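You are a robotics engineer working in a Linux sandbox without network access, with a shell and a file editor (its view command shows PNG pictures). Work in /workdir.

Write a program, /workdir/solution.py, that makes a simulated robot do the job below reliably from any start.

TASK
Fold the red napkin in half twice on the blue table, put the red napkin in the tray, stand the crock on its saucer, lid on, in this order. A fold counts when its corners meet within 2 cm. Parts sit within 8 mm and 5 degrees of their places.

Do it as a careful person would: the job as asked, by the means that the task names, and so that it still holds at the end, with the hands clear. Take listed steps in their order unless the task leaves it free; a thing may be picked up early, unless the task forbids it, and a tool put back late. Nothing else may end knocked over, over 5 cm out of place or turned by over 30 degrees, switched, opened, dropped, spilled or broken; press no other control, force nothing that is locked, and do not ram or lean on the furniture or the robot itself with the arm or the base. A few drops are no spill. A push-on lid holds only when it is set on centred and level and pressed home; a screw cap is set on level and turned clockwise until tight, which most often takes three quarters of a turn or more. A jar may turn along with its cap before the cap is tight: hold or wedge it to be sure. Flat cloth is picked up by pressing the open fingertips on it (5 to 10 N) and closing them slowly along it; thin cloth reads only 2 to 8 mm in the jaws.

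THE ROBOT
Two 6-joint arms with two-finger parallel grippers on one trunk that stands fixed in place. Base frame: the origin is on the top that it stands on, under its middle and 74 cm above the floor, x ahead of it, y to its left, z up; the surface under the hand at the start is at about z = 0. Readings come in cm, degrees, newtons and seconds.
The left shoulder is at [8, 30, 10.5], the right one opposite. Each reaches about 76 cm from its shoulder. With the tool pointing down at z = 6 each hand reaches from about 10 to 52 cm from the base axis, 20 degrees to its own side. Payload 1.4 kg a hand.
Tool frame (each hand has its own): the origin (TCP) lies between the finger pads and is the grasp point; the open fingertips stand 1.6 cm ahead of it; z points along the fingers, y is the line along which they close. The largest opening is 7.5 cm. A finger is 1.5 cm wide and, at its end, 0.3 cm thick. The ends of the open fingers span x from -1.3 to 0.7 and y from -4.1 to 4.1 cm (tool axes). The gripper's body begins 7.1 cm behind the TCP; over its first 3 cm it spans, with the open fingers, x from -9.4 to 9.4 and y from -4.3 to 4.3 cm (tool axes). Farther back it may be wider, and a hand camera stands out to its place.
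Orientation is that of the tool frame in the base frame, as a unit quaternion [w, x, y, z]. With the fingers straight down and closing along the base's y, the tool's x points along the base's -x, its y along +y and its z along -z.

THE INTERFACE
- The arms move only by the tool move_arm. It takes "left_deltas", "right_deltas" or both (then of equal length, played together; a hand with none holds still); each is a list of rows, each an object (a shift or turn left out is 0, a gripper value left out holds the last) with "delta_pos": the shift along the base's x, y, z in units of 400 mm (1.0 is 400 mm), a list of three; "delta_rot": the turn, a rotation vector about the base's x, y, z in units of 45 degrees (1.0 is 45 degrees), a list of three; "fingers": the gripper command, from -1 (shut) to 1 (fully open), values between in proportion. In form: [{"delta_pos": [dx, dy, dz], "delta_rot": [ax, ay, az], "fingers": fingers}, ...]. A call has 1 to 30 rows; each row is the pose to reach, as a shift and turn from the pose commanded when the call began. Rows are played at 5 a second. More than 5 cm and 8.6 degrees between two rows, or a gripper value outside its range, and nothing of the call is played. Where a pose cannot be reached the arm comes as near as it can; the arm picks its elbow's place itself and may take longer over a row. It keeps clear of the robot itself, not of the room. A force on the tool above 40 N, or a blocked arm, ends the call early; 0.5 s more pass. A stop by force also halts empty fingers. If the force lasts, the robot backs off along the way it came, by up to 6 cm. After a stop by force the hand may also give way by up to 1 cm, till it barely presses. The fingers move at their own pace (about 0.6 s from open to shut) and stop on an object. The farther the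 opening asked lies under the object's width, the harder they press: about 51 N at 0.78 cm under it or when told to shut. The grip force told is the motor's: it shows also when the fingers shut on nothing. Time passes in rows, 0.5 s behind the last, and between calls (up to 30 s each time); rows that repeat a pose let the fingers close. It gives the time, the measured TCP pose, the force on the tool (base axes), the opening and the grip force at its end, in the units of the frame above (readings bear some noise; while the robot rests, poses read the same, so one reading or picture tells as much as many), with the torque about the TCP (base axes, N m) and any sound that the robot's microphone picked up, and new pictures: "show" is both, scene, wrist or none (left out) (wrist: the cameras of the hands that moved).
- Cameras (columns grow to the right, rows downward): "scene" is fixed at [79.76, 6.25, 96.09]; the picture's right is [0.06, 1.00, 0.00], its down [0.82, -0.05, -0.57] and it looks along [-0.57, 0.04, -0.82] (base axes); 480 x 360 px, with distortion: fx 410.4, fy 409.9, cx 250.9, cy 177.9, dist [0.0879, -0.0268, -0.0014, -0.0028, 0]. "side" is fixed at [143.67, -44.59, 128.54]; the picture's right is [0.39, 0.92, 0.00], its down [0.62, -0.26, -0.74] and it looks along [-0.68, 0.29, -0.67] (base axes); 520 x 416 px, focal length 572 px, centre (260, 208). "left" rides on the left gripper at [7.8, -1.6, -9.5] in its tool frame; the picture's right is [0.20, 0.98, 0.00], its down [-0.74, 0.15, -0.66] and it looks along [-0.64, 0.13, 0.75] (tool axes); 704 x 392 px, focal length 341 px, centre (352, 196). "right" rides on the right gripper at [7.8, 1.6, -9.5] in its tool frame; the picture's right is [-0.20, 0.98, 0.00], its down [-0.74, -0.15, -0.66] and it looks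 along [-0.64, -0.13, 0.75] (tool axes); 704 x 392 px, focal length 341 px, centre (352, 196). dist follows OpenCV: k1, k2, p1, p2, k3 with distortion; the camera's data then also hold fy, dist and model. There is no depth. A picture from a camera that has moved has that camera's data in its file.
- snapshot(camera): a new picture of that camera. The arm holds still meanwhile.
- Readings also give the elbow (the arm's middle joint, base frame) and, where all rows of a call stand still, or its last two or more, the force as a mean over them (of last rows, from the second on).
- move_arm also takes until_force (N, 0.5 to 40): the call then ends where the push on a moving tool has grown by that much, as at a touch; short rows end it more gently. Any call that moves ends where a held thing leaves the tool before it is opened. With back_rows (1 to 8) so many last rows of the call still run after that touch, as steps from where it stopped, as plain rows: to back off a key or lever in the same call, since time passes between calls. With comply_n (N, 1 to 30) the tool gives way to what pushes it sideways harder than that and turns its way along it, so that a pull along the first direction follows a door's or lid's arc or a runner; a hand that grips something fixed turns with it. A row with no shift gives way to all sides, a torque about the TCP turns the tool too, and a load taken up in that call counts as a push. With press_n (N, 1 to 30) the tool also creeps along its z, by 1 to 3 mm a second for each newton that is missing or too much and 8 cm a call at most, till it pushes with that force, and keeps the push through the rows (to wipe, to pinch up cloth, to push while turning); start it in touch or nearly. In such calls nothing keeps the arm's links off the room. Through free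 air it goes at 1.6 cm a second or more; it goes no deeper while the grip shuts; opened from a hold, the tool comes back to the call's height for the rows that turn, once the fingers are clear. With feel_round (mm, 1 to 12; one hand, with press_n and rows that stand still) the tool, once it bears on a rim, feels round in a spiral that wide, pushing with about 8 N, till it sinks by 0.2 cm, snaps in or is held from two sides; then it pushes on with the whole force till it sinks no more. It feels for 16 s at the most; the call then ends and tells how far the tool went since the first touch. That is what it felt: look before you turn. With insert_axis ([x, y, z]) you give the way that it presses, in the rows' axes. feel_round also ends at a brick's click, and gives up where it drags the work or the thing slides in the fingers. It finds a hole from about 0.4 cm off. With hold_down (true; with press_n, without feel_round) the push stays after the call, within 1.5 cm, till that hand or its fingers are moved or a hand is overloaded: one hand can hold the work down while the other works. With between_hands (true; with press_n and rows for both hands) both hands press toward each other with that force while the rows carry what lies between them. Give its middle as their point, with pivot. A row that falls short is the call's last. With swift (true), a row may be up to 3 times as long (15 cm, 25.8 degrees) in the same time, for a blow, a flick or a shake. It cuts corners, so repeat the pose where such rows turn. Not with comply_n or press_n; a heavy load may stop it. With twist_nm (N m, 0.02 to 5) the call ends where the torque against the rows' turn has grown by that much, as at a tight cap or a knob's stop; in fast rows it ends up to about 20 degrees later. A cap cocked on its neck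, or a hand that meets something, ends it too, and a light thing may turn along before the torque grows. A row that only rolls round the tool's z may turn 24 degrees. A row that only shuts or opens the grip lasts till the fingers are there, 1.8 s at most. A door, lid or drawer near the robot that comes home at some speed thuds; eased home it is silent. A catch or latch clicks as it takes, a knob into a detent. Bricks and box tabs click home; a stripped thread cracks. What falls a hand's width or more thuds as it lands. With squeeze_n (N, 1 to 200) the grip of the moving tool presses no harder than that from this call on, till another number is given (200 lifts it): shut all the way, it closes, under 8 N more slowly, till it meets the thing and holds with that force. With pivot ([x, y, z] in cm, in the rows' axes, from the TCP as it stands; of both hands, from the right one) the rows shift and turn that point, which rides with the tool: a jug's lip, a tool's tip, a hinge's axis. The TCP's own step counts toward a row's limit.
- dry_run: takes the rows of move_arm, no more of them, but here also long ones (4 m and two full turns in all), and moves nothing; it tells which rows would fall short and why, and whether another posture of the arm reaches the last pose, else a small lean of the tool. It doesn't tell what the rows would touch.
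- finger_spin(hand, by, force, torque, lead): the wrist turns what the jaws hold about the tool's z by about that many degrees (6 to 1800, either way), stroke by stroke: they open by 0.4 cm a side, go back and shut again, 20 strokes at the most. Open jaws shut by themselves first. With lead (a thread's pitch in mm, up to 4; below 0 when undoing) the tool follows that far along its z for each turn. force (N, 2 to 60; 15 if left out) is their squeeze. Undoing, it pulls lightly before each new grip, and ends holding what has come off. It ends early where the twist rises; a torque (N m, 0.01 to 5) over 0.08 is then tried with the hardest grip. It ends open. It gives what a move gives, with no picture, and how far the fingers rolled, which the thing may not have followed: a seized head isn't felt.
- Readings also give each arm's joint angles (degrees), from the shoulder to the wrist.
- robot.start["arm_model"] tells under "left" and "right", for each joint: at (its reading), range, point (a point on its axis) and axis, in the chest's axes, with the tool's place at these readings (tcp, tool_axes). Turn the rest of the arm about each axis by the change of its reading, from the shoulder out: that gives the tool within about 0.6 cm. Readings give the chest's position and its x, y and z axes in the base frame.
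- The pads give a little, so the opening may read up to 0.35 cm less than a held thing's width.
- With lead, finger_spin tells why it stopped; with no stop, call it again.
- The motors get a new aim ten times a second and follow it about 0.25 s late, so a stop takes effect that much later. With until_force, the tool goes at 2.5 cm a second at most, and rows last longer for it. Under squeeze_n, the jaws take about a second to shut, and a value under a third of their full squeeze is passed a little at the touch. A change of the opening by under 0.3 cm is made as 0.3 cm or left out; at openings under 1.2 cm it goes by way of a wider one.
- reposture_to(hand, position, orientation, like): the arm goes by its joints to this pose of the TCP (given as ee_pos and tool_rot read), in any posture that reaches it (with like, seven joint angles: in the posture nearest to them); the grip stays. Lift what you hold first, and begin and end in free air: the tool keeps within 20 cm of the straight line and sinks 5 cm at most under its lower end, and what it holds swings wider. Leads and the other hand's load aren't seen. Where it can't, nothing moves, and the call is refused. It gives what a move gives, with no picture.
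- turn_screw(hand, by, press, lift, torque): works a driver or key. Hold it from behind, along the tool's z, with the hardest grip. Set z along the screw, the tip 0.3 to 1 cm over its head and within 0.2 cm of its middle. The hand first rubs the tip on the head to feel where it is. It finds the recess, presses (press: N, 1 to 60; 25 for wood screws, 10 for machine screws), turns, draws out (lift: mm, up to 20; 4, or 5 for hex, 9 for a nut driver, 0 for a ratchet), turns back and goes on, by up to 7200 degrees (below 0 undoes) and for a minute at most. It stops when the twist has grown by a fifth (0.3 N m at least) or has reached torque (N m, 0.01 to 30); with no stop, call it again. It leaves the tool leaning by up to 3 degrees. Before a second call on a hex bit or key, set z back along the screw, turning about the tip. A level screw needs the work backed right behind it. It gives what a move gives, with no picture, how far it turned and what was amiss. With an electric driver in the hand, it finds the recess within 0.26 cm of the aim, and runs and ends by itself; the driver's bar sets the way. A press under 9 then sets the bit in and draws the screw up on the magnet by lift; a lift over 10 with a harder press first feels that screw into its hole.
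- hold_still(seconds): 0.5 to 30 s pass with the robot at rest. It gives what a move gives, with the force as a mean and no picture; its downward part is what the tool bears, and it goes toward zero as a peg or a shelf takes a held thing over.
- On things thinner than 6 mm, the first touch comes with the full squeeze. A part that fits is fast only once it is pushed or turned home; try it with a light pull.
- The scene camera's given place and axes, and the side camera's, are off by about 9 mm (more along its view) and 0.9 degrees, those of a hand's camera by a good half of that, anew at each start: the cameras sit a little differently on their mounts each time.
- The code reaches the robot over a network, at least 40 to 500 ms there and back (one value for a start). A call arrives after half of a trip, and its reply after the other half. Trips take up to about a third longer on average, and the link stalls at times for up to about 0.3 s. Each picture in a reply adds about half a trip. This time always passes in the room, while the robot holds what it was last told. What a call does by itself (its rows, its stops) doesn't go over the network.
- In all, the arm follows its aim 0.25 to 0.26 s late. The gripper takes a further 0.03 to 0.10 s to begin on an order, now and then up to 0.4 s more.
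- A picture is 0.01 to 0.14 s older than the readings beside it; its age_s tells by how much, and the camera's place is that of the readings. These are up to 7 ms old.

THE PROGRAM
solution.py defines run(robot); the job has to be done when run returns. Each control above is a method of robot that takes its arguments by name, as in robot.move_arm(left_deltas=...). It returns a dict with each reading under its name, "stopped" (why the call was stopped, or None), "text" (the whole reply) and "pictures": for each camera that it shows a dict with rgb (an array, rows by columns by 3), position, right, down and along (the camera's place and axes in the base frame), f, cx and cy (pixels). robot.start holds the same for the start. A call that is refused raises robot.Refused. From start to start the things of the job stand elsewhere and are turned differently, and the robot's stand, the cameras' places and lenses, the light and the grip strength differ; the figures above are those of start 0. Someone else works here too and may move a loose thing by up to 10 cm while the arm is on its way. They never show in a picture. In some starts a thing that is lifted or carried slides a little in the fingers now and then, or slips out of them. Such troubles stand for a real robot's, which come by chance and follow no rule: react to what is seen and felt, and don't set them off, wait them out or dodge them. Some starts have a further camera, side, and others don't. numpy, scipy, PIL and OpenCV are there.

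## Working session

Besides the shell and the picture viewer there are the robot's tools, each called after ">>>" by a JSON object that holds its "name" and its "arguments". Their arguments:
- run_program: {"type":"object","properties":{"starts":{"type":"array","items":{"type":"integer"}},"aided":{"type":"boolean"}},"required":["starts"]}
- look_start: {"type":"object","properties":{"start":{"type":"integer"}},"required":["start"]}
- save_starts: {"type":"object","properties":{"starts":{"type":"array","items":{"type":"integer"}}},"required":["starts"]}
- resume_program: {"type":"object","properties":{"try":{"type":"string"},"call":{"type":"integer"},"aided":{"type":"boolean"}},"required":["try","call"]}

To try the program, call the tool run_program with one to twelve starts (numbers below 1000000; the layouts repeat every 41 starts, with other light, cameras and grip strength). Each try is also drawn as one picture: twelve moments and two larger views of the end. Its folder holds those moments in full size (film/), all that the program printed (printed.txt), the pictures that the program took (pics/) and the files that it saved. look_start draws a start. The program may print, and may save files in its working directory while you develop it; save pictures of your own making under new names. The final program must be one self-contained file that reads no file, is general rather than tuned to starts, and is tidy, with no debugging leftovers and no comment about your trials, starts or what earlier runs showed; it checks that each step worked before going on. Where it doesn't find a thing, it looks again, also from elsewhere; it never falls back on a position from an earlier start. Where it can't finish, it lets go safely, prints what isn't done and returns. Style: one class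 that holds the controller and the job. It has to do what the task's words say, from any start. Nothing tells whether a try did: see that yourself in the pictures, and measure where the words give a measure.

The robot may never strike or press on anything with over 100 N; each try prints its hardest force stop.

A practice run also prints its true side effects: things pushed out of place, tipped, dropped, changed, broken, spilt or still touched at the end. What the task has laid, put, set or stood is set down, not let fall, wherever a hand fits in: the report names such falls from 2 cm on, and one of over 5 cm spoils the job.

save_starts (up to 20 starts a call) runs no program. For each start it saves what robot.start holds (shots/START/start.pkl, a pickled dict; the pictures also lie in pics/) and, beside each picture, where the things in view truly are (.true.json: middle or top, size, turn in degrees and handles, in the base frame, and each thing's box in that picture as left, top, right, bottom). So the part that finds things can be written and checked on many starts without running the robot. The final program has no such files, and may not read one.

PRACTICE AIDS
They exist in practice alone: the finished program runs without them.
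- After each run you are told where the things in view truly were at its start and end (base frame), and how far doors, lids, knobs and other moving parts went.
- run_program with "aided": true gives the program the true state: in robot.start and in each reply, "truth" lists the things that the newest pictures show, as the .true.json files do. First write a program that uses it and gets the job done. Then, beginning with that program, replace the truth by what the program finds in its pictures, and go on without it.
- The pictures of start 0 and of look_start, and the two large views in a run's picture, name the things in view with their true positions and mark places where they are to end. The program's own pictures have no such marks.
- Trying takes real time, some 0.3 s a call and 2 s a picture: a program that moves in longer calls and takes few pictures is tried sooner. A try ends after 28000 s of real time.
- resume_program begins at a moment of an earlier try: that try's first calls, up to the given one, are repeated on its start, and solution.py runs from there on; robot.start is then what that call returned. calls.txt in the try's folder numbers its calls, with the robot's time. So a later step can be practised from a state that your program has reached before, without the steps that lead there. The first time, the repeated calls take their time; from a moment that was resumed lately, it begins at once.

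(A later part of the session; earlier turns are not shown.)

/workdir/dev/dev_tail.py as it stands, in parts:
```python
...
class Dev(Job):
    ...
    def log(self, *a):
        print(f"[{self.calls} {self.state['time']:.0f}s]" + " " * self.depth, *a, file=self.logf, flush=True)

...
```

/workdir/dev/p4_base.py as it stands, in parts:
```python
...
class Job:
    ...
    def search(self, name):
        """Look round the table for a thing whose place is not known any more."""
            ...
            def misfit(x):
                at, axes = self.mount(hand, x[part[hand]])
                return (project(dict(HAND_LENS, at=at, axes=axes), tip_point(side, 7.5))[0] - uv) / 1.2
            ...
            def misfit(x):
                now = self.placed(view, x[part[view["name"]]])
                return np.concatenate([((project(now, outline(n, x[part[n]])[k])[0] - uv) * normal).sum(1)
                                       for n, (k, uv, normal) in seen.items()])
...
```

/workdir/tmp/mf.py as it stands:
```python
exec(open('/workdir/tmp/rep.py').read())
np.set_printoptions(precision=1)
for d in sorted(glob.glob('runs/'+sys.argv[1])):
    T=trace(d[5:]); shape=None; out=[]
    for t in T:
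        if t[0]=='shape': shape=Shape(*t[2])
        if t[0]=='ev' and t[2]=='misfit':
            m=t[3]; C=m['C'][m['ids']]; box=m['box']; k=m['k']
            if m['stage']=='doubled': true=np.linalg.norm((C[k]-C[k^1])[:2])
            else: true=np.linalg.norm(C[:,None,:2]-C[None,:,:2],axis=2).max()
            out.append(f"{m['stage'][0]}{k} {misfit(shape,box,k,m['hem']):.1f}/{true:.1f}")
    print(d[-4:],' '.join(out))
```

```bash
cd /workdir; show(){ echo "== $1"; awk -v a=$2 -v b=$3 '{t=$2; gsub(/[^0-9]/,"",t); if (t+0>=a && t+0<=b) print}' runs/070_start$1/log.txt | cut -c1-200; }; show 1930 216 243; show 1930 334 390; show 1982 345 382; show 1987 358 502; show 1990 468 521
```

```text
== 1930
[129 218s]  map area 991 box [[44.9, 27.8], [13.6, 27.8], [14.3, -4.1], [45.4, -3.7]] sides [31.31 31.88 31.13 31.49] blunt [0.7  0.67 0.56 0.17] ragged 0.39
[129 218s]     nap  [[14.3, -3.9, 0.1], [45.5, -3.5, 0.8], [45.1, 27.1, 0.3], [14.2, 27.0, 0.5]] 1.0 0.9 sides 31.2 30.9 | 30.6 30.9 diag 43.7 43.7
[129 218s] < spread (shape991 [[44.9, 27.8], [13.6, 27.8], [14.3, -4.1], [45.4, -3.7]] {r:([15.5, -3.1] [0.7, 0.8]) l:([14.5, 24.4] [1.0, -0.2])})
[129 218s] > fold_once [[44.9, 27.8], [13.6, 27.8], [14.3, -4.1], [45.4, -3.7]] {r:([15.5, -3.1] [0.7, 0.8]) l:([14.5, 24.4] [1.0, -0.2])}
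[131 223s]  > take_side {r:([15.5, -3.1] [0.7, 0.8]) l:([14.5, 24.4] [1.0, -0.2])}
[137 238s]   pinch right [15.5, -3.1] at [17.15 -1.84  0.42] op 4.0 y [-0.7, -0.8, -0.0] z [-0.2, 0.3, -0.9] w 0.14 corner 0 at 1.5
[137 238s]   pinch left [14.5, 24.4] at [16.26 23.37  0.61] op 4.0 y [-0.6, 0.8, -0.0] z [-0.4, -0.3, -0.9] w 0.17 corner 3 at 0.7
[138 238s]  followed [[-0.9, -1.5], [-1.4, -1.5]]
[139 242s]  X fold_once the napkin slipped out of the fingers
[139 242s] > put_down
== 1930
[194 336s]  map area 990 box [[47.4, 26.6], [15.9, 27.9], [15.0, -3.7], [46.1, -5.1]] sides [31.53 31.53 31.17 31.7 ] blunt [0.87 0.66 0.36 0.66] ragged 0.45
[194 336s]     nap  [[45.9, -4.6, 0.8], [15.3, -3.3, 0.6], [15.9, 27.2, 0.1], [47.0, 26.0, 0.9]] 0.99 0.9 sides 30.6 31.1 | 30.5 30.6 diag 43.7 43.2
[194 336s] < spread (shape990 [[47.4, 26.6], [15.9, 27.9], [15.0, -3.7], [46.1, -5.1]] {r:([15.9, -2.7] [0.7, 0.7]) l:([17.1, 26.7] [0.7, -0.7])})
[194 336s] > fold_once [[47.4, 26.6], [15.9, 27.9], [15.0, -3.7], [46.1, -5.1]] {r:([15.9, -2.7] [0.7, 0.7]) l:([17.1, 26.7] [0.7, -0.7])}
[196 340s]  > take_side {r:([15.9, -2.7] [0.7, 0.7]) l:([17.1, 26.7] [0.7, -0.7])}
[202 360s]   pinch right [15.9, -2.7] at [17.55 -1.84  0.3 ] op 4.0 y [-0.7, -0.7, -0.0] z [-0.1, 0.2, -1.0] w 0.17 corner 1 at 0.6
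[202 360s]   pinch left [17.1, 26.7] at [18.6  25.47  0.14] op 4.0 y [-0.7, 0.7, -0.0] z [-0.0, -0.1, -1.0] w 0.0 corner 2 at 3.9
[202 360s]   let_go {'left': '[17.0, 26.5, 2.3]'}
[202 360s]      nap held [[44.4, -4.7, 0.8], [15.6, -2.8, 2.5], [13.8, 25.7, 0.1], [44.2, 25.9, 1.0]] 0.99 3.2 sides 28.9 30.4 | 28.7 30.6 diag 43.1 40.5
[208 365s]   map area 990 box [[44.5, 26.6], [13.2, 26.2], [13.2, -5.7], [44.5, -4.7]] sides [31.25 31.85 31.27 31.31] blunt [1.14 1.01 0.88 0.69] ragged 1.62
[208 365s]      nap  [[44.4, -4.7, 0.8], [15.5, -2.8, 2.5], [13.8, 25.7, 0.1], [44.2, 25.9, 1.0]] 0.99 3.3 sides 29.0 30.4 | 28.7 30.6 diag 43.1 40.6
[214 375s]   pinch left [17.1, 24.9] at [18.1  23.32  0.1 ] op 4.0 y [-0.6, 0.8, -0.0] z [0.0, -0.0, -1.0] w 0.22 corner 2 at 1.7
[215 375s]  followed [[-3.2, -0.1], [-2.0, -0.1]]
[217 378s]  followed [[-3.2, -0.1], [-2.0, -0.1]]
[220 383s]  let_go {'left': '[41.5, 24.2, 2.4]', 'right': '[41.2, -3.9, 1.3]'}
[220 383s]     nap held [[43.3, -4.6, 0.9], [42.0, -3.1, 1.2], [41.4, 22.2, 3.2], [44.0, 26.0, 0.9]] 0.46 5.2 sides 2.0 5.1 | 25.4 30.6 diag 27.0 29.2
[223 387s] < fold_once [[44.2, 26.5], [28.5, 26.6], [28.4, -5.1], [44.1, -5.2]]
[224 387s] P doubled folded 5.9 [0.  5.9 0.4 0.9] [3.8 1.7 2.2 0.7]
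[224 387s] > square_up [[44.2, 26.5], [28.5, 26.6], [28.4, -5.1], [44.1, -5.2]] [0.9, 0.9, -0.3, -0.3]
[224 387s]  > shove [[44.2, 26.5], [28.5, 26.6], [28.4, -5.1], [44.1, -5.2]] [-4.0, -2.0]
== 1982
[250 349s]  map area 981 box [[44.3, 40.1], [13.6, 35.6], [18.1, 4.0], [48.5, 8.7]] sides [31.01 31.88 30.83 31.78] blunt [0.77 1.19 0.99 0.89] ragged 0.56
[250 349s]     nap  [[48.7, 9.4, 0.2], [18.8, 5.2, 0.1], [13.7, 34.5, 0.1], [44.1, 39.3, 0.1]] 0.98 1.1 sides 30.2 30.8 | 29.7 30.3 diag 43.1 42.5
[250 349s] < spread (shape981 [[44.3, 40.1], [13.6, 35.6], [18.1, 4.0], [48.5, 8.7]] {r:([19.5, 5.2] [0.5, 0.9]) l:([15.3, 34.2] [0.8, -0.6])})
[250 349s] > fold_once [[44.3, 40.1], [13.6, 35.6], [18.1, 4.0], [48.5, 8.7]] {r:([19.5, 5.2] [0.5, 0.9]) l:([15.3, 34.2] [0.8, -0.6])}
[252 352s]  > take_side {r:([19.5, 5.2] [0.5, 0.9]) l:([15.3, 34.2] [0.8, -0.6])}
[258 362s]   pinch right [19.5, 5.2] at [19.98  7.14  0.55] op 4.0 y [0.1, 1.0, 0.0] z [-0.3, 0.1, -1.0] w 0.83 corner 1 at 1.2
[258 362s]   pinch left [15.3, 34.2] at [17.27 34.17 -0.03] op 4.0 y [-1.0, 0.1, -0.0] z [0.0, -0.2, -1.0] w 0.16 corner 2 at 0.4
[259 362s]  followed [[-2.0, -0.3], [-1.1, -0.2]]
[261 365s]  followed [[-2.0, -0.3], [-1.1, -0.2]]
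[265 376s]  let_go {'left': '[39.8, 36.7, 2.2]', 'right': '[44.5, 9.4, 2.3]'}
[265 376s]     nap held [[51.8, 10.3, 0.2], [45.7, 9.2, 2.1], [40.1, 36.2, 2.4], [40.6, 38.2, 0.1]] 0.46 3.6 sides 6.5 3.1 | 27.6 30.1 diag 28.5 29.5
[268 380s] < fold_once [[42.3, 39.8], [26.8, 37.3], [31.9, 5.9], [47.4, 8.5]]
[269 380s] P doubled folded 9.3 [2.1 5.6 0.3 0.1] [-0.8  9.3  0.5  0.2]
[269 380s] > square_up [[42.3, 39.8], [26.8, 37.3], [31.9, 5.9], [47.4, 8.5]] [0.9, 0.9, -0.3, -0.3]
[269 380s]  > shove [[42.3, 39.8], [26.8, 37.3], [31.9, 5.9], [47.4, 8.5]] [0.0, 14.0]
== 1987
[233 361s]  map area 968 box [[47.7, 26.4], [17.0, 27.5], [17.0, -3.7], [47.7, -5.2]] sides [30.77 31.18 30.79 31.63] blunt [1.   0.81 0.44 1.12] ragged 0.97
[233 361s]     nap  [[48.4, 25.9, -0.4], [47.4, -4.3, 0.3], [16.5, -3.7, 0.2], [18.1, 26.3, 1.4]] 0.99 1.4 sides 30.2 30.1 | 30.9 30.4 diag 43.5 42.4
[233 361s] < spread (shape968 [[47.7, 26.4], [17.0, 27.5], [17.0, -3.7], [47.7, -5.2]] {r:([17.6, -2.6] [0.7, 0.7]) l:([18.3, 26.2] [0.7, -0.7])})
[233 361s] > fold_once [[47.7, 26.4], [17.0, 27.5], [17.0, -3.7], [47.7, -5.2]] {r:([17.6, -2.6] [0.7, 0.7]) l:([18.3, 26.2] [0.7, -0.7])}
[235 364s]  > take_side {r:([17.6, -2.6] [0.7, 0.7]) l:([18.3, 26.2] [0.7, -0.7])}
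[241 374s]   pinch right [17.6, -2.6] at [19.42 -1.66  0.64] op 4.0 y [-0.7, -0.7, -0.0] z [-0.2, 0.3, -0.9] w 0.0 corner 2 at 2.5
[241 374s]   pinch left [18.3, 26.2] at [19.66 24.75  0.13] op 4.0 y [-0.7, 0.7, -0.0] z [-0.0, -0.1, -1.0] w 0.17 corner 3 at 1.5
[241 374s]   let_go {'right': '[17.7, -3.2, 1.6]'}
[241 374s]      nap held [[47.2, 26.6, 0.3], [46.4, -4.1, 0.4], [15.7, -3.9, 0.2], [18.2, 25.3, 3.4]] 0.97 3.4 sides 30.7 29.5 | 30.7 29.2 diag 43.8 40.8
[247 379s]   map area 996 box [[46.6, 26.8], [15.3, 28.1], [16.2, -3.8], [47.7, -4.9]] sides [31.33 31.93 31.56 31.71] blunt [0.98 1.66 0.45 1.52] ragged 1.09
[247 379s]      nap  [[47.2, 26.6, 0.3], [46.4, -4.1, 0.4], [15.7, -3.9, 0.2], [18.2, 25.3, 3.5]] 0.97 3.5 sides 30.7 29.5 | 30.7 29.2 diag 43.8 40.9
[253 388s]   pinch right [16.8, -2.7] at [18.71 -1.71  0.71] op 4.0 y [-0.7, -0.7, -0.1] z [-0.3, 0.3, -0.9] w 0.0 corner 2 at 5.1
[253 388s]   let_go {'right': '[19.0, -0.9, 2.7]'}
[253 388s]      nap held [[46.9, 26.1, 0.3], [45.7, -4.6, 0.4], [15.2, -3.6, 0.5], [18.3, 25.3, 3.5]] 0.99 3.5 sides 30.7 29.2 | 30.5 28.8 diag 43.4 40.7
[259 394s]   map area 999 box [[46.5, 25.9], [15.9, 31.0], [15.1, -3.1], [45.4, -5.6]] sides [31.06 34.05 30.44 31.44] blunt [0.83 1.34 0.32 1.25] ragged 1.03
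[259 394s]      nap  [[46.9, 26.1, 0.3], [45.7, -4.6, 0.4], [15.2, -3.6, 0.5], [18.3, 25.4, 3.6]] 0.99 3.6 sides 30.7 29.3 | 30.5 28.8 diag 43.4 40.8
[265 403s]   pinch right [16.3, -2.0] at [18.29 -0.87  0.79] op 5.0 y [-0.7, -0.7, -0.1] z [-0.2, 0.3, -0.9] w 0.1 corner 2 at 1.1
[265 403s]   let_go {'right': '[18.6, -0.2, 2.5]'}
[265 403s]      nap held [[46.9, 25.9, 0.3], [45.4, -4.7, 0.4], [17.6, 0.2, 2.4], [18.3, 25.4, 3.6]] 0.97 3.6 sides 30.6 25.2 | 28.3 28.8 diag 39.0 40.6
[271 408s]   map area 998 box [[50.1, 25.9], [15.2, 28.3], [15.2, -3.4], [45.1, -5.4]] sides [34.99 31.71 29.9  31.78] blunt [4.   1.76 0.79 0.85] ragged 3.07
[271 408s]      nap  [[46.9, 25.9, 0.3], [45.4, -4.7, 0.4], [14.9, -3.3, 0.3], [18.4, 25.4, 3.6]] 0.99 3.6 sides 30.6 29.1 | 30.5 28.7 diag 43.3 40.6
[277 417s]   pinch right [16.2, -1.6] at [18.76 -0.35  0.85] op 6.0 y [-0.8, -0.6, -0.1] z [-0.3, 0.4, -0.9] w 0.17 corner 2 at 2.4
[278 417s]  followed [[-1.7, -0.2], [-2.6, -0.6]]
[280 420s]  followed [[-1.9, -0.6], [-1.7, -0.9]]
[283 424s]  let_go {'left': '[43.2, 23.1, 2.5]', 'right': '[43.0, -4.5, 1.8]'}
[283 424s]     nap held [[46.4, 25.2, 0.3], [45.9, -5.4, 0.4], [41.0, -4.2, 1.9], [44.0, 23.2, 4.2]] 0.45 4.3 sides 30.6 27.7 | 5.3 5.0 diag 29.9 28.9
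[286 428s] < fold_once [[45.8, 25.8], [30.1, 25.7], [30.3, -6.2], [46.0, -6.1]]
[287 428s] P doubled folded 8.6 [0.6 5.5 0.8 0.2] [-0.   8.6  0.3  0.4]
[287 428s] > square_up [[45.8, 25.8], [30.1, 25.7], [30.3, -6.2], [46.0, -6.1]] [-0.3, 0.9, 0.9, -0.3]
[287 428s]  > shove [[45.8, 25.8], [30.1, 25.7], [30.3, -6.2], [46.0, -6.1]] [-6.0, 4.0]
[294 440s]  < shove [[39.8, 29.8], [24.1, 29.7], [24.3, -2.2], [40.0, -2.1]]
[303 452s]  map area 464 box [[40.9, 29.7], [27.1, 29.7], [25.8, -2.3], [41.3, -2.3]] sides [13.84 32.02 15.47 32.  ] blunt [0.52 0.61 0.96 1.7 ] ragged 0.88
[303 452s]     nap  [[40.6, 28.9, 0.2], [40.2, -1.1, 0.4], [31.6, -1.2, 0.3], [34.9, 28.7, 0.7]] 0.46 1.7 sides 30.0 30.1 | 8.6 5.7 diag 31.4 30.3
[303 452s]  P doubled mapped 8.6 [0.3 5.7 0.7 0.2] [-0.2  8.6  0.3  0.4]
[303 452s]  > smooth (([41.3, 29.1] [-1.0, -0.3]) ([41.6, -1.8] [-1.0, 0.3]))
[309 461s]  > smooth (([40.9, 29.7] [-0.7, -0.7]) ([41.3, -2.3] [-0.7, 0.7]))
[323 478s]  map area 441 box [[40.0, 28.5], [26.2, 30.5], [26.2, -1.7], [41.2, -1.7]] sides [14.   32.23 15.05 30.28] blunt [0.13 1.9  0.4  1.53] ragged 1.13
[323 478s]     nap  [[40.6, 28.4, 0.2], [40.2, -0.7, 0.4], [30.9, -1.0, 0.3], [34.8, 29.2, 0.9]] 0.44 1.7 sides 29.1 30.5 | 9.3 5.9 diag 31.0 30.4
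[323 478s]  P doubled mapped 9.3 [-0.7  5.8  0.9  0.2] [-0.4  9.3  0.3  0.4]
[323 478s]  P  misfit 0 2.17 top [-0.01  2.25] sides [14.  32.2 15.  30.3] ragged 1.1
[323 478s]  P  misfit 3 0.97 top [0.4  1.41] sides [14.  32.2 15.  30.3] ragged 1.1
[323 478s]  > smooth (([39.5, 28.9] [-0.3, -1.0]))
[337 501s]  map area 444 box [[40.4, 28.8], [26.8, 30.2], [25.8, -1.7], [41.2, -2.2]] sides [13.64 31.88 15.44 31.04] blunt [0.4  0.96 0.96 1.94] ragged 1.03
[337 501s]     nap  [[40.5, 28.3, 0.2], [40.2, -0.7, 0.4], [30.9, -1.1, 0.3], [33.5, 29.0, 0.9]] 0.44 1.7 sides 29.0 30.2 | 9.3 7.1 diag 30.9 30.5
[337 501s]  P doubled mapped 9.3 [-0.6  7.   0.9  0.2] [-0.5  9.3  0.3  0.4]
[337 501s]  P  misfit 0 0.76 top [0.68 0.73] sides [13.6 31.9 15.4 31. ] ragged 1.0
[337 501s]  P  misfit 3 0.68 top [0.88 1.3 ] sides [13.6 31.9 15.4 31. ] ragged 1.0
[337 501s] < square_up [[40.4, 28.8], [26.8, 30.2], [25.8, -1.7], [41.2, -2.2]]
[337 501s] > fold_again [[40.4, 28.8], [26.8, 30.2], [25.8, -1.7], [41.2, -2.2]] [-0.3, 0.9, 0.9, -0.3]
== 1990
[311 470s]  map area 980 box [[41.6, 24.1], [11.1, 17.1], [17.3, -13.7], [47.8, -6.5]] sides [31.33 31.43 31.41 31.29] blunt [0.7  0.58 1.64 0.68] ragged 0.53
[311 470s]     nap  [[47.3, -6.4, 0.3], [17.7, -12.1, 0.4], [11.0, 16.7, 0.1], [41.1, 23.7, 0.1]] 0.98 1.1 sides 30.1 30.9 | 29.6 30.7 diag 43.0 42.8
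[311 470s] < spread (shape980 [[41.6, 24.1], [11.1, 17.1], [17.3, -13.7], [47.8, -6.5]] {r:([19.1, -12.0] [0.4, 0.9]) l:([12.3, 16.1] [0.9, -0.5])})
[311 470s] > fold_once [[41.6, 24.1], [11.1, 17.1], [17.3, -13.7], [47.8, -6.5]] {r:([19.1, -12.0] [0.4, 0.9]) l:([12.3, 16.1] [0.9, -0.5])}
[313 473s]  > take_side {r:([19.1, -12.0] [0.4, 0.9]) l:([12.3, 16.1] [0.9, -0.5])}
[316 477s]      ! move_arm ["left hand out of reach, approached as far as the arm can: row 3 (row 3: the arm would meet the robot's body; short by 0.4 cm and 0.0 degrees)"]
[317 479s]      ! move_arm ["left hand out of reach, approached as far as the arm can: row 1 (row 1: the arm would meet the robot's body; short by 0.7 cm and 0.0 degrees)"]
[319 481s]      moved crock lid [12.6, -13.8, 2.0] [12.0, -14.1, 3.1] tilt 16
[319 482s]   pinch right [19.1, -12.0] at [18.45 -9.87  0.23] op 4.0 y [-0.3, 1.0, 0.0] z [-0.0, 0.0, -1.0] w 0.16 corner 1 at 1.5
[319 482s]   pinch left [12.3, 16.1] at [13.92 15.    0.98] op 4.0 y [0.9, -0.5, 0.0] z [0.0, -0.0, -1.0] w 0.0 corner 2 at 4.8
[319 482s]   let_go {'left': '[12.1, 16.2, 4.2]'}
[319 482s]      nap held [[47.0, -7.2, 0.3], [18.3, -11.8, 4.6], [10.0, 14.7, 0.1], [39.8, 23.0, 0.1]] 0.97 5.0 sides 29.4 30.9 | 28.1 31.0 diag 43.0 41.2
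[325 487s]   map area 978 box [[39.7, 23.3], [10.2, 15.5], [16.1, -15.2], [47.7, -7.1]] sides [30.57 31.22 32.63 31.5 ] blunt [0.49 0.66 3.37 0.95] ragged 1.86
[325 487s]      nap  [[47.0, -7.2, 0.3], [18.3, -11.8, 4.6], [10.0, 14.7, 0.1], [39.8, 23.0, 0.1]] 0.97 5.0 sides 29.4 30.9 | 28.1 31.0 diag 43.0 41.2
[330 494s]   pinch left [11.1, 14.3] at [12.94 13.36  0.28] op 4.0 y [0.9, -0.5, 0.0] z [-0.0, -0.1, -1.0] w 0.08 corner 2 at 0.4
[330 494s]   let_go {'left': '[13.6, 13.2, 2.0]'}
[330 494s]      nap held [[46.8, -7.2, 0.3], [18.4, -11.8, 4.7], [13.2, 13.0, 1.9], [39.4, 23.0, 0.1]] 0.95 5.0 sides 29.1 28.1 | 25.5 31.1 diag 39.2 40.9
[336 499s]   map area 971 box [[39.7, 23.5], [9.9, 15.1], [16.2, -15.3], [47.3, -7.1]] sides [30.9  31.08 32.18 31.54] blunt [0.67 1.01 3.34 0.83] ragged 1.86
[336 499s]      nap  [[46.8, -7.1, 0.3], [18.4, -11.8, 4.7], [10.1, 14.2, 0.4], [39.4, 23.0, 0.1]] 0.96 5.1 sides 29.1 30.6 | 27.6 31.0 diag 42.4 40.9
[341 507s]   pinch left [11.6, 13.7] at [13.85 12.44  0.34] op 5.0 y [0.9, -0.5, 0.0] z [-0.0, -0.1, -1.0] w 0.16 corner 2 at 1.4
[342 507s]  followed [[-1.9, -0.8], [-0.7, -0.8]]
[343 507s]     moved crock lid [12.0, -14.2, 3.1] [12.1, -14.2, 2.0] tilt 0
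[344 511s]  followed [[-2.0, -0.9], [-0.2, -0.7]]
[347 516s]  let_go {'left': '[37.8, 19.5, 2.4]', 'right': '[44.5, -5.4, 2.1]'}
[347 516s]     nap held [[48.3, -6.4, 0.3], [45.1, -5.2, 3.5], [39.0, 19.1, 3.5], [38.8, 22.9, 0.1]] 0.47 3.9 sides 4.7 5.1 | 25.1 30.8 diag 27.3 29.0
[350 520s] < fold_once [[39.6, 23.2], [24.4, 19.2], [32.5, -11.2], [47.6, -7.2]]
[351 520s] P doubled folded 6.1 [ 5.4 -2.8  0.1  0.1] [1.9 1.5 1.2 0.3]
[351 520s] > square_up [[39.6, 23.2], [24.4, 19.2], [32.5, -11.2], [47.6, -7.2]] [0.9, 0.9, -0.3, -0.3]
[351 520s]  > shove [[39.6, 23.2], [24.4, 19.2], [32.5, -11.2], [47.6, -7.2]] [-8.0, 0.0]
```

```bash
cd /workdir; show(){ echo "== $1"; awk -v a=$2 -v b=$3 '{t=$2; gsub(/[^0-9]/,"",t); if (t+0>=a && t+0<=b) print}' runs/070_start$1/log.txt | cut -c1-200; }; show 1970 426 445; show 1970 736 791; show 1982 686 806; show 1990 267 290; timeout 100 python3 tmp/mf.py '070*'
```

```text
== 1970
[246 426s]  pinch left [24.2, 7.8] at [26.02 10.36  0.3 ] op 6.5 y [0.5, 0.9, 0.0] z [0.0, 0.0, -1.0] w 0.18 corner 2 at 19.4
[247 426s]  P tray pinched 1.3 [-0.2  0.4  0.1] [ 0.3 -0.6  0.9] [0.1 0.2 0.8] A z 0.3 top 4.2
[249 438s]  let_go {'left': '[27.2, 52.7, 1.8]'}
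[249 438s]     nap held [[31.9, 39.0, 1.0], [32.3, 38.9, 1.1], [32.2, 39.3, 1.6], [32.5, 39.0, 1.7]] 0.16 4.8 sides 0.4 0.4 | 0.6 0.9 diag 0.7 0.6
[255 444s]  map area 153 box [[29.9, 56.7], [23.2, 51.7], [32.0, 39.0], [41.4, 44.9]] sides [ 8.4  15.45 11.06 16.46] blunt [0.22 0.48 0.52 1.01] ragged 0.47
[255 444s]     nap  [[31.9, 39.0, 1.0], [32.3, 38.9, 1.1], [32.2, 39.3, 1.6], [32.5, 39.0, 1.6]] 0.17 3.3 sides 0.4 0.4 | 0.6 0.8 diag 0.7 0.5
[255 444s]  P tray mapped 0.8 [ 0.3  0.3 -0.1] [-0.  -0.2  0.5] [ 0.4 -0.2  0.5] A z 1.1 top 3.3
[255 444s]  P  misfit 0 2.88 top [ 3.6  -0.04] sides [11.1 15.4  8.4 16.5] ragged 0.5
[255 444s]  X to_tray the napkin's corners do not meet
[255 444s] > put_down
== 1970
[412 736s]  map area 504 box [[39.9, 27.1], [24.0, 29.4], [20.0, -2.7], [35.7, -4.1]] sides [16.11 32.34 15.72 31.49] blunt [0.98 0.6  0.71 0.61] ragged 0.55
[412 736s]     nap  [[36.1, -4.2, 0.1], [35.5, -3.3, 1.3], [39.1, 26.6, 0.7], [39.9, 25.6, 0.1]] 0.51 1.4 sides 1.6 1.4 | 30.1 30.0 diag 31.0 29.3
[412 736s]  P doubled mapped 1.6 [-0.9  0.9  0.7  0.1] [0.8 0.7 1.3 0.1]
[412 736s]  P  misfit 0 0.89 top [-0.02  0.99] sides [16.1 32.3 15.7 31.5] ragged 0.5
[412 736s]  P  misfit 3 0.95 top [0.61 0.06] sides [16.1 32.3 15.7 31.5] ragged 0.5
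[412 736s] < square_up [[39.9, 27.1], [24.0, 29.4], [20.0, -2.7], [35.7, -4.1]]
[412 736s] > fold_again [[39.9, 27.1], [24.0, 29.4], [20.0, -2.7], [35.7, -4.1]] [0.9, 0.9, -0.3, -0.3]
[421 752s]  pinch left [31.8, 26.8] at [31.39 23.84  0.2 ] op 6.0 y [0.1, 1.0, -0.0] z [-0.0, -0.0, -1.0] w 0.3 corner 3 at 5.4
[422 752s]  followed [[-0.1, 0.5], [0.0, 0.8]]
[424 755s]  followed [[-0.1, 0.4], [-0.1, 0.4]]
[425 757s]  let_go {'left': '[28.6, 0.7, 2.4]'}
[425 757s]     nap held [[35.7, -4.7, 0.1], [35.2, -3.9, 1.3], [33.4, 0.5, 6.5], [32.7, 1.6, 4.7]] 0.26 6.5 sides 1.5 2.2 | 7.0 8.4 diag 8.6 6.9
[429 762s]  P quartered unstroked 5.2 [0.7 0.5 1.2] [-0.2  1.2  1.4] [3.5 3.  2.4] A z 0.1 top 2.7
[429 762s]  > smooth (([27.9, -2.0] [0.1, 1.0]))
[437 774s]  P quartered unstroked 4.4 [0.6 0.5 1.1] [-0.4  1.2  1.1] [2.8 2.5 2.3] A z 0.1 top 2.7
[437 774s]  > smooth (([35.6, -3.7] [-0.6, 0.8]))
[448 790s]  map area 256 box [[37.5, 9.1], [20.5, 12.4], [19.1, -3.3], [34.1, -6.4]] sides [17.24 15.68 15.32 15.84] blunt [0.4  0.67 0.3  0.21] ragged 0.48
[448 790s]     nap  [[34.6, -6.4, 0.1], [34.4, -5.7, 0.9], [33.5, -6.7, 0.9], [33.4, -4.2, 2.4]] 0.26 2.7 sides 1.1 2.9 | 1.3 3.4 diag 1.4 2.3
[448 790s]  P quartered mapped 3.4 [0.6 0.3 0.8] [-0.5  1.   0.8] [1.9 1.6 2.3] A z 0.1 top 2.7
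[448 790s]  P  misfit 0 1.06 top [0.94 0.16] sides [15.3 15.7 17.2 15.8] ragged 0.5
[448 790s] < fold_again ([[34.1, -6.4], [19.1, -3.3], [20.5, 12.4], [37.5, 9.1]] [0.9, -0.3])
[448 790s] > to_tray [[34.1, -6.4], [19.1, -3.3], [20.5, 12.4], [37.5, 9.1]] [0.9, -0.3]
== 1982
[470 686s]  map area 980 box [[46.1, 33.0], [15.1, 34.0], [14.1, 2.0], [45.5, 1.5]] sides [30.95 32.04 31.42 31.48] blunt [0.98 0.54 2.19 0.69] ragged 1.15
[470 686s]     nap  [[45.5, 2.1, 0.4], [15.3, 3.8, 0.3], [15.0, 33.5, 0.1], [45.6, 32.0, 0.1]] 0.99 1.5 sides 30.2 30.6 | 29.7 29.9 diag 43.8 41.4
[470 686s] < spread (shape980 [[46.1, 33.0], [15.1, 34.0], [14.1, 2.0], [45.5, 1.5]] {r:([15.4, 6.7] [1.0, 0.2]) l:([15.9, 32.7] [0.7, -0.7])})
[470 686s] > fold_once [[46.1, 33.0], [15.1, 34.0], [14.1, 2.0], [45.5, 1.5]] {r:([15.4, 6.7] [1.0, 0.2]) l:([15.9, 32.7] [0.7, -0.7])}
[472 689s]  > take_side {r:([15.4, 6.7] [1.0, 0.2]) l:([15.9, 32.7] [0.7, -0.7])}
[479 699s]   pinch right [15.4, 6.7] at [17.33  6.02  2.76] op 4.0 y [-0.9, 0.4, -0.0] z [-0.1, -0.2, -1.0] w 0.0 corner 1 at 3.8
[479 699s]   pinch left [15.9, 32.7] at [18.04 32.55  0.3 ] op 4.0 y [-0.9, 0.4, -0.0] z [-0.1, -0.4, -0.9] w 0.0 corner 2 at 2.9
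[479 699s]   let_go {'left': '[16.0, 33.2, 2.2]'}
[479 699s]      nap held [[45.3, 2.8, 0.4], [15.2, 3.9, 0.3], [14.0, 33.5, 0.1], [44.5, 32.7, 0.1]] 0.97 1.5 sides 30.1 30.5 | 29.6 29.9 diag 43.8 41.1
[485 705s]   map area 958 box [[45.0, 33.6], [13.7, 34.0], [15.0, 2.4], [45.0, 2.4]] sides [31.31 31.63 29.99 31.21] blunt [1.21 0.65 1.23 0.73] ragged 1.20
[485 705s]      nap  [[45.3, 2.8, 0.4], [15.2, 3.9, 0.3], [14.0, 33.5, 0.1], [44.5, 32.7, 0.1]] 0.97 1.5 sides 30.1 30.5 | 29.6 29.9 diag 43.8 41.1
[492 716s]   pinch left [17.4, 32.8] at [19.08 32.08  0.18] op 4.0 y [-0.8, 0.6, -0.0] z [-0.2, -0.3, -0.9] w 0.0 corner 2 at 6.3
[492 716s]   let_go {'left': '[19.1, 31.2, 2.0]'}
[492 716s]      nap held [[45.1, 4.0, 0.4], [15.1, 4.0, 0.3], [13.5, 33.4, 0.1], [42.5, 33.8, 0.1]] 0.96 1.5 sides 30.0 29.0 | 29.4 29.9 diag 43.2 40.5
[499 724s]   map area 922 box [[43.1, 34.6], [12.6, 33.0], [15.2, 2.4], [45.0, 3.3]] sides [30.51 30.64 29.81 31.38] blunt [1.09 0.79 1.05 0.95] ragged 1.74
[499 724s]      nap  [[45.1, 4.0, 0.4], [15.1, 4.0, 0.3], [13.5, 33.4, 0.1], [42.5, 33.8, 0.1]] 0.96 1.5 sides 30.0 29.0 | 29.4 29.9 diag 43.2 40.5
[505 734s]   pinch left [16.7, 31.8] at [19.15 31.15  0.32] op 5.0 y [-0.8, 0.6, -0.0] z [-0.2, -0.4, -0.9] w 0.0 corner 2 at 6.7
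[505 734s]   let_go {'left': '[19.1, 30.5, 1.9]'}
[505 734s]      nap held [[45.0, 4.0, 0.4], [15.1, 4.0, 0.3], [13.2, 33.2, 0.1], [42.5, 33.8, 0.1]] 0.96 1.5 sides 29.9 29.3 | 29.3 29.9 diag 43.2 40.5
[512 742s]   map area 926 box [[43.1, 34.9], [12.3, 32.9], [15.3, 2.4], [45.0, 3.3]] sides [30.79 30.69 29.75 31.62] blunt [1.26 0.84 1.09 0.88] ragged 1.88
[512 742s]      nap  [[45.0, 4.0, 0.4], [15.1, 4.0, 0.3], [13.2, 33.2, 0.1], [42.5, 33.8, 0.1]] 0.96 1.5 sides 29.9 29.3 | 29.3 29.9 diag 43.2 40.5
[519 755s]   pinch left [16.5, 31.5] at [19.19 30.34  0.34] op 6.0 y [-0.8, 0.6, -0.0] z [-0.2, -0.4, -0.9] w 0.0 corner 2 at 7.2
[519 755s]   let_go {'left': '[19.0, 29.5, 2.0]'}
[519 755s]      nap held [[45.0, 4.5, 0.4], [15.1, 3.8, 0.3], [12.9, 32.9, 0.1], [41.8, 34.3, 0.1]] 0.95 1.5 sides 29.9 28.9 | 29.2 30.0 diag 42.9 40.5
[526 763s]   map area 918 box [[42.2, 35.3], [12.4, 32.7], [13.9, 2.1], [45.0, 3.8]] sides [29.96 30.61 31.11 31.62] blunt [1.16 0.54 2.03 0.9 ] ragged 2.62
[526 763s]      nap  [[45.0, 4.5, 0.4], [15.1, 3.8, 0.3], [12.9, 32.9, 0.1], [41.8, 34.3, 0.1]] 0.95 1.5 sides 29.9 28.9 | 29.2 30.0 diag 42.9 40.5
[532 772s]   pinch left [16.2, 31.4] at [18.48 31.28  0.33] op 4.5 y [-0.9, 0.4, -0.0] z [-0.2, -0.5, -0.9] w 0.0 corner 2 at 6.9
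[532 772s]   let_go {'left': '[18.2, 30.3, 2.2]'}
[532 772s]      nap held [[45.1, 4.7, 0.4], [15.0, 3.7, 0.3], [12.1, 32.7, 0.1], [41.3, 34.6, 0.1]] 0.95 1.5 sides 30.1 29.3 | 29.1 30.1 diag 43.3 40.6
[538 777s]   map area 926 box [[41.8, 35.5], [11.7, 32.4], [14.3, 2.1], [45.0, 3.9]] sides [30.29 30.39 30.79 31.78] blunt [1.16 0.52 1.81 1.04] ragged 2.16
[538 777s]      nap  [[45.1, 4.7, 0.4], [15.0, 3.7, 0.3], [12.1, 32.7, 0.1], [41.3, 34.6, 0.1]] 0.95 1.5 sides 30.1 29.3 | 29.1 30.1 diag 43.3 40.6
[545 790s]   pinch left [15.8, 30.5] at [19.16 29.63  0.38] op 7.0 y [-0.9, 0.4, -0.0] z [-0.2, -0.5, -0.9] w 0.22 corner 2 at 3.3
[545 790s]   let_go {'right': '[15.4, 6.9, 2.5]'}
[545 790s]      nap held [[44.8, 5.9, 0.4], [14.8, 3.5, 0.3], [17.8, 31.2, 0.1], [39.2, 34.9, 0.1]] 0.89 3.1 sides 30.1 21.7 | 27.9 29.5 diag 37.0 39.8
[551 795s]   map area 888 box [[39.6, 36.1], [12.2, 32.3], [13.2, 1.2], [45.0, 5.4]] sides [27.64 31.1  32.05 31.19] blunt [1.44 3.23 3.39 1.03] ragged 2.14
[551 795s]      nap  [[44.8, 5.9, 0.4], [14.8, 3.5, 0.3], [17.8, 31.1, 0.1], [39.2, 34.9, 0.1]] 0.89 3.2 sides 30.1 21.7 | 27.8 29.5 diag 36.9 39.8
[557 805s]   pinch right [14.1, 7.7] at [14.07  9.94  0.92] op 4.0 y [-0.1, 1.0, 0.0] z [-0.5, -0.0, -0.9] w 0.22 corner 1 at 3.2
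[557 805s]  X fold_once the napkin was not taken by its corners
[557 805s] > put_down
[557 805s]  let_go {'left': '[19.1, 28.9, 2.2]', 'right': '[15.3, 10.3, 2.1]'}
[557 805s]     nap held [[43.3, 4.4, 0.4], [14.7, 7.8, 0.2], [17.8, 31.0, 0.1], [39.4, 34.7, 0.1]] 0.81 3.2 sides 28.8 21.9 | 23.4 30.6 diag 36.8 36.5
== 1990
[170 267s]  map area 490 box [[37.4, 22.3], [22.0, 24.5], [19.5, -7.5], [35.5, -8.5]] sides [15.53 32.05 16.01 30.88] blunt [0.42 0.56 0.77 0.3 ] ragged 1.02
[170 267s]     nap  [[35.5, -8.2, 1.0], [35.2, -8.0, 0.7], [37.4, 21.9, 0.1], [37.6, 22.0, 0.1]] 0.5 1.3 sides 0.5 0.2 | 30.0 30.3 diag 30.2 30.1
[170 267s]  P doubled mapped 0.5 [-0.1 -0.2  0.1  0.1] [-0.2 -0.3  1.   0.7]
[170 267s]  P  misfit 0 0.36 top [ 0.29 -0.24] sides [15.5 32.1 16.  30.9] ragged 1.0
[170 267s]  P  misfit 3 0.37 top [0.5  0.19] sides [15.5 32.1 16.  30.9] ragged 1.0
[170 267s] < square_up [[37.4, 22.3], [22.0, 24.5], [19.5, -7.5], [35.5, -8.5]]
[170 267s] > fold_again [[37.4, 22.3], [22.0, 24.5], [19.5, -7.5], [35.5, -8.5]] [0.9, -0.3, -0.3, 0.9]
[178 280s]  pinch left [29.5, 21.9] at [29.15 18.97  0.02] op 6.0 y [0.1, 1.0, -0.0] z [-0.0, -0.0, -1.0] w 0.28 corner 3 at 6.4
[179 280s]  followed [[-0.2, 0.4], [-0.1, 0.7]]
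[181 282s]  followed [[-0.2, 0.4], [-0.2, 0.4]]
[183 285s]  let_go {'left': '[28.4, -4.1, 2.4]'}
[183 285s]     nap held [[35.6, -8.1, 1.0], [35.3, -7.8, 0.7], [32.9, -1.1, 6.7], [32.4, -1.4, 5.9]] 0.24 6.7 sides 0.5 1.0 | 9.3 8.9 diag 9.4 8.7
[187 288s]  P quartered unstroked 8.8 [-0.2 -0.2  0.2] [ 4.2 -0.5 -0.2] [8.6 0.6 0.1] A z 0.6 top 2.4
[187 288s]  > smooth (([27.4, -6.6] [0.1, 1.0]))
1930 d0 2.0/6.1 d3 3.5/4.3 d0 2.0/6.0 d3 3.4/4.3 d0 1.5/6.0 d3 3.4/4.4
1969 d0 3.2/2.3 d3 1.2/0.5 d0 2.7/2.1 d3 0.4/0.5 d0 2.3/2.1 d3 0.5/0.5
1970 d0 0.4/0.2 d3 0.2/0.3 q0 1.3/1.7 t0 2.9/0.6 d0 0.9/1.3 d3 0.9/1.1 q0 1.1/2.5
1973 d0 0.9/0.5 d3 0.5/0.3 q0 0.9/1.7 t0 1.0/1.7
1974 d0 1.3/0.4 d3 2.1/2.6 d0 0.7/0.4 d3 1.9/2.2 d0 1.1/0.5 d3 1.6/2.2
1979 d0 1.6/1.7 d3 2.0/1.9 d0 1.5/1.6 d3 2.0/1.9 d0 0.5/1.6 d3 1.2/2.0 q0 0.9/2.6 t0 1.0/2.7
1982 d0 6.0/5.7 d3 1.2/8.9 d0 3.9/5.9 d3 0.7/8.9 d0 2.1/5.5 d3 0.5/8.9
1987 d0 2.2/5.9 d3 1.0/9.3 d0 0.8/7.0 d3 0.7/9.3 q0 2.2/12.4
1990 d0 0.4/0.2 d3 0.4/0.4 q0 4.2/8.6 q0 inf/9.9 q0 inf/9.9 d0 5.2/5.1 d3 1.4/4.0 d0 2.1/6.2 d3 1.2/4.1 d0 1.9/6.2 d3 1.3/4.1
1997 d0 0.4/0.3 d3 0.6/1.1 q0 0.8/1.4 t0 1.0/1.2
2001 d0 0.9/0.8 d3 1.2/1.4 q0 1.5/2.1 t0 1.9/1.8 t0 2.3/1.7 t0 0.7/1.8
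2006 d0 1.8/1.3 d3 0.6/1.2 d0 1.0/1.3 d3 0.9/1.1 d0 1.8/1.5 d3 1.7/1.8 d0 2.4/1.6 d3 1.2/1.7 d0 1.3/1.4 d3 2.2/1.7
```

```bash
cd /workdir; cat > tmp/rp.py <<'EOF'
import glob,re,numpy as np
for f in sorted(glob.glob('runs/06[019]*/log.txt')+glob.glob('runs/07*/log.txt')):
    L=open(f).read().split('\n')
    for i,l in enumerate(L):
        if '> fold_once' not in l: continue
        W=[];res=None;last=None;fo=[];area=None;sd=None
        for x in L[i+1:]:
            if '> fold_again' in x or '> spread' in x: break
            m=re.search(r'pinch (\w)\w+ \[(.*?), (.*?)\].* w (\S+) corner . at (\S+)',x)
            if m: W.append(f"{m[1]}{float(m[4]):.2f}@{m[5]}")
            m=re.search(r'P doubled (folded|mapped) (\S+) \[(.*?)\] \[(.*?)\]',x)
            if m:
                r=[np.array(m[k].split(),float)[:2].tolist() for k in (3,4)]
                if m[1]=='folded': res=r
                else: last=r
            m=re.search(r'followed (.*)',x)
            if m: fo.append(m[1])
            m=re.search(r'P  misfit.*sides \[(.*?)\]',x)
            if m: sd=np.array(m[1].split(),float)[[0,2]].tolist()
        print(f[5:8],f[14:18],' '.join(W[:5]),'|',res,'|',last and round(max(np.hypot(*r) for r in last),1),'| depth',sd)
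EOF
python3 tmp/rp.py; rm -f tmp/m.png; timeout 60 python3 tmp/sh.py 4 300 070_1987:450-455 070_1982:405-410 070_1930:408-412 070_1990:540-545 070_1979:385-387 070_1970:443-445 070_1990:315-317 070_1974:505-510
```

```text
060 1846 l0.15@0.6 r0.17@2.1 | [[-0.2, 0.7], [-0.3, 0.3]] | 0.6 | depth [15.5, 15.8]
060 1849 r0.17@2.0 l0.15@0.3 | [[-0.3, 0.2], [0.3, 0.0]] | 0.4 | depth [15.5, 16.0]
060 1855 l0.18@0.7 r0.18@1.8 | [[1.2, 2.8], [-0.1, 0.4]] | 2.1 | depth [15.7, 16.1]
060 1861 l0.18@0.4 r0.13@0.9 | [[0.6, 3.5], [0.2, -0.3]] | 1.8 | depth [15.0, 16.4]
060 1862 l0.19@1.2 r0.00@3.1 r0.00@5.5 r0.19@1.2 | None | None | depth None
060 1868 r0.22@0.5 l0.22@2.1 | [[-0.4, -0.2], [0.3, 0.5]] | 0.3 | depth [15.3, 16.0]
060 1871 r0.16@2.1 l0.16@1.8 | [[0.1, 0.3], [-0.1, 0.4]] | 0.7 | depth [16.1, 15.7]
060 1874 l0.16@1.8 r0.13@0.5 | [[-0.3, 0.4], [0.4, -0.3]] | 0.5 | depth [15.9, 15.7]
060 1882 r0.16@1.4 l0.16@1.6 | [[-0.2, 0.9], [-0.8, 1.9]] | 1.6 | depth [15.5, 15.6]
061 1878 r0.00@8.0 l0.00@4.9 l0.00@3.5 | None | None | depth None
061 1878 r0.17@1.3 l0.17@0.7 | [[1.1, 0.7], [-0.1, 0.7]] | 0.5 | depth [16.0, 15.9]
061 1878 r0.17@1.9 l0.17@1.3 | [[0.3, -0.7], [0.2, 0.4]] | 0.6 | depth [15.7, 16.1]
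061 1887 l0.15@2.1 r0.15@1.4 | None | None | depth None
061 1887 l0.00@4.7 r0.22@2.2 l0.15@1.7 | None | None | depth None
061 1887 l0.15@0.8 r0.19@1.8 | [[1.6, 0.7], [-0.0, 0.6]] | 3.8 | depth [12.2, 16.8]
061 1892 r0.20@0.8 l0.16@0.4 | [[0.6, 1.0], [-0.3, 0.8]] | 0.9 | depth [17.9, 15.6]
061 1893 r0.00@1.8 l0.17@0.7 r0.17@0.4 | None | None | depth None
061 1893 r0.13@0.6 l0.03@1.5 l0.00@5.0 l0.17@3.3 | None | None | depth None
061 1893 r0.17@1.2 l0.17@1.6 | None | None | depth None
061 1893 r0.17@0.4 l0.17@0.5 | None | None | depth None
061 1903 l0.15@0.2 r0.12@1.3 | [[0.9, 3.7], [-0.4, -0.1]] | 3.3 | depth [17.3, 15.9]
061 1906 r0.17@0.7 l0.17@1.9 | [[2.6, -1.7], [-0.6, 1.4]] | 2.8 | depth [15.6, 16.4]
061 1912 r0.17@0.2 l0.20@1.7 | [[0.6, -0.4], [0.2, 1.8]] | 1.1 | depth [15.8, 15.8]
061 1915 l0.16@2.3 r0.16@1.7 | [[0.4, 0.1], [-0.7, 0.3]] | 0.7 | depth [15.9, 15.4]
061 1918 l0.16@0.9 r0.16@1.4 | [[-0.5, 0.1], [1.7, -0.4]] | 1.0 | depth [15.5, 15.6]
069 1927 r0.00@2.1 l0.20@0.2 r0.16@1.8 | [[1.3, -0.1], [-0.1, -0.0]] | 1.3 | depth [16.5, 15.4]
069 1934 r0.19@0.8 l0.15@1.9 | [[0.6, 0.4], [-0.4, 2.1]] | 1.9 | depth [16.9, 16.3]
069 1934 r0.00@1.4 l0.15@2.3 r0.15@0.7 | [[1.3, -1.6], [-0.4, -0.2]] | 1.9 | depth [15.4, 16.2]
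069 1939 r0.15@2.1 l0.18@0.7 | [[1.2, 0.1], [-0.4, 0.5]] | 0.9 | depth [15.5, 15.9]
069 1940 r0.15@1.5 l0.15@1.1 | None | None | depth None
069 1940 r0.17@1.1 l0.17@0.3 | [[2.2, 1.2], [-0.4, 1.4]] | 1.3 | depth [15.7, 16.1]
069 1945 l0.13@1.7 r0.20@1.3 | [[1.7, 1.6], [-0.8, 0.5]] | 2.6 | depth [15.4, 16.2]
069 1947 r0.17@1.8 l0.17@0.4 | [[1.4, -2.2], [0.2, 0.7]] | 3.4 | depth [16.9, 15.1]
069 1951 l0.14@0.4 r0.16@2.1 | [[0.9, 0.5], [0.1, -0.0]] | 0.9 | depth [15.8, 15.8]
069 1955 r0.24@0.3 l0.17@1.7 | [[0.9, 0.0], [0.2, 2.5]] | 2.6 | depth [15.7, 16.4]
069 1955 r0.14@1.2 l0.17@1.3 | [[3.5, -0.9], [-1.4, 2.1]] | 3.2 | depth [16.0, 16.0]
070 1930 r0.14@1.5 l0.17@0.7 | None | None | depth None
070 1930 r0.17@0.6 l0.00@3.9 l0.22@1.7 | [[0.0, 5.9], [3.8, 1.7]] | 6.0 | depth [14.0, 14.4]
070 1930 r0.14@0.7 l0.17@0.7 | [[1.7, 0.3], [-0.6, 0.3]] | 1.8 | depth None
070 1969 l0.00@3.0 r0.16@1.9 l0.00@5.7 l0.16@1.2 | [[2.4, -0.5], [-0.6, 0.2]] | 2.1 | depth [15.9, 15.6]
070 1969 l0.16@0.6 r0.16@0.6 | [[-0.5, -1.3], [-0.6, 1.6]] | 1.7 | depth None
070 1970 r0.18@2.0 l0.16@2.1 | [[0.1, -0.4], [-0.5, 0.0]] | 0.3 | depth [15.7, 15.8]
070 1970 r0.16@1.2 l0.16@1.9 | [[-0.6, 1.2], [0.5, 0.6]] | 1.3 | depth [16.1, 15.7]
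070 1973 r0.17@0.4 l0.16@1.9 | [[-0.0, -0.7], [0.9, 1.1]] | 0.5 | depth [16.2, 15.9]
070 1974 l0.20@1.0 r0.00@3.1 r0.19@2.8 | [[1.4, 1.3], [2.9, -0.5]] | 2.2 | depth [16.3, 14.9]
070 1974  | None | None | depth None
070 1979 r0.16@1.0 l0.16@0.3 | [[1.6, -0.6], [0.1, 1.6]] | 2.1 | depth [16.1, 15.7]
070 1982 r0.83@1.2 l0.16@0.4 | [[2.1, 5.6], [-0.8, 9.3]] | 8.9 | depth [13.9, 14.2]
070 1982 r0.00@3.8 l0.00@2.9 l0.00@6.3 l0.00@6.7 l0.00@7.2 | None | None | depth None
070 1987 r0.00@2.5 l0.17@1.5 r0.00@5.1 r0.10@1.1 r0.17@2.4 | [[0.6, 5.5], [-0.0, 8.6]] | 9.3 | depth [13.6, 15.4]
070 1990 r0.12@0.7 l0.16@1.8 | [[-0.0, -0.1], [-0.3, 0.3]] | 0.4 | depth [15.5, 16.0]
070 1990 r0.16@1.5 l0.00@4.8 l0.08@0.4 l0.16@1.4 | [[5.4, -2.8], [1.9, 1.5]] | 6.3 | depth [15.4, 15.4]
070 1990 r0.00@3.9 l0.00@5.9 | None | None | depth None
070 1997 l0.17@1.0 r0.14@0.7 | [[0.9, 1.1], [-0.3, -1.2]] | 1.1 | depth [15.8, 15.7]
070 2001 r0.18@0.6 l0.18@0.6 | [[0.7, 1.5], [1.0, -0.8]] | 1.4 | depth [15.7, 15.7]
070 2006 r0.00@3.7 l0.13@1.0 r0.00@4.7 r0.00@6.1 r0.03@1.8 | [[-0.8, 1.3], [1.3, 0.5]] | 1.7 | depth [16.4, 15.4]
```

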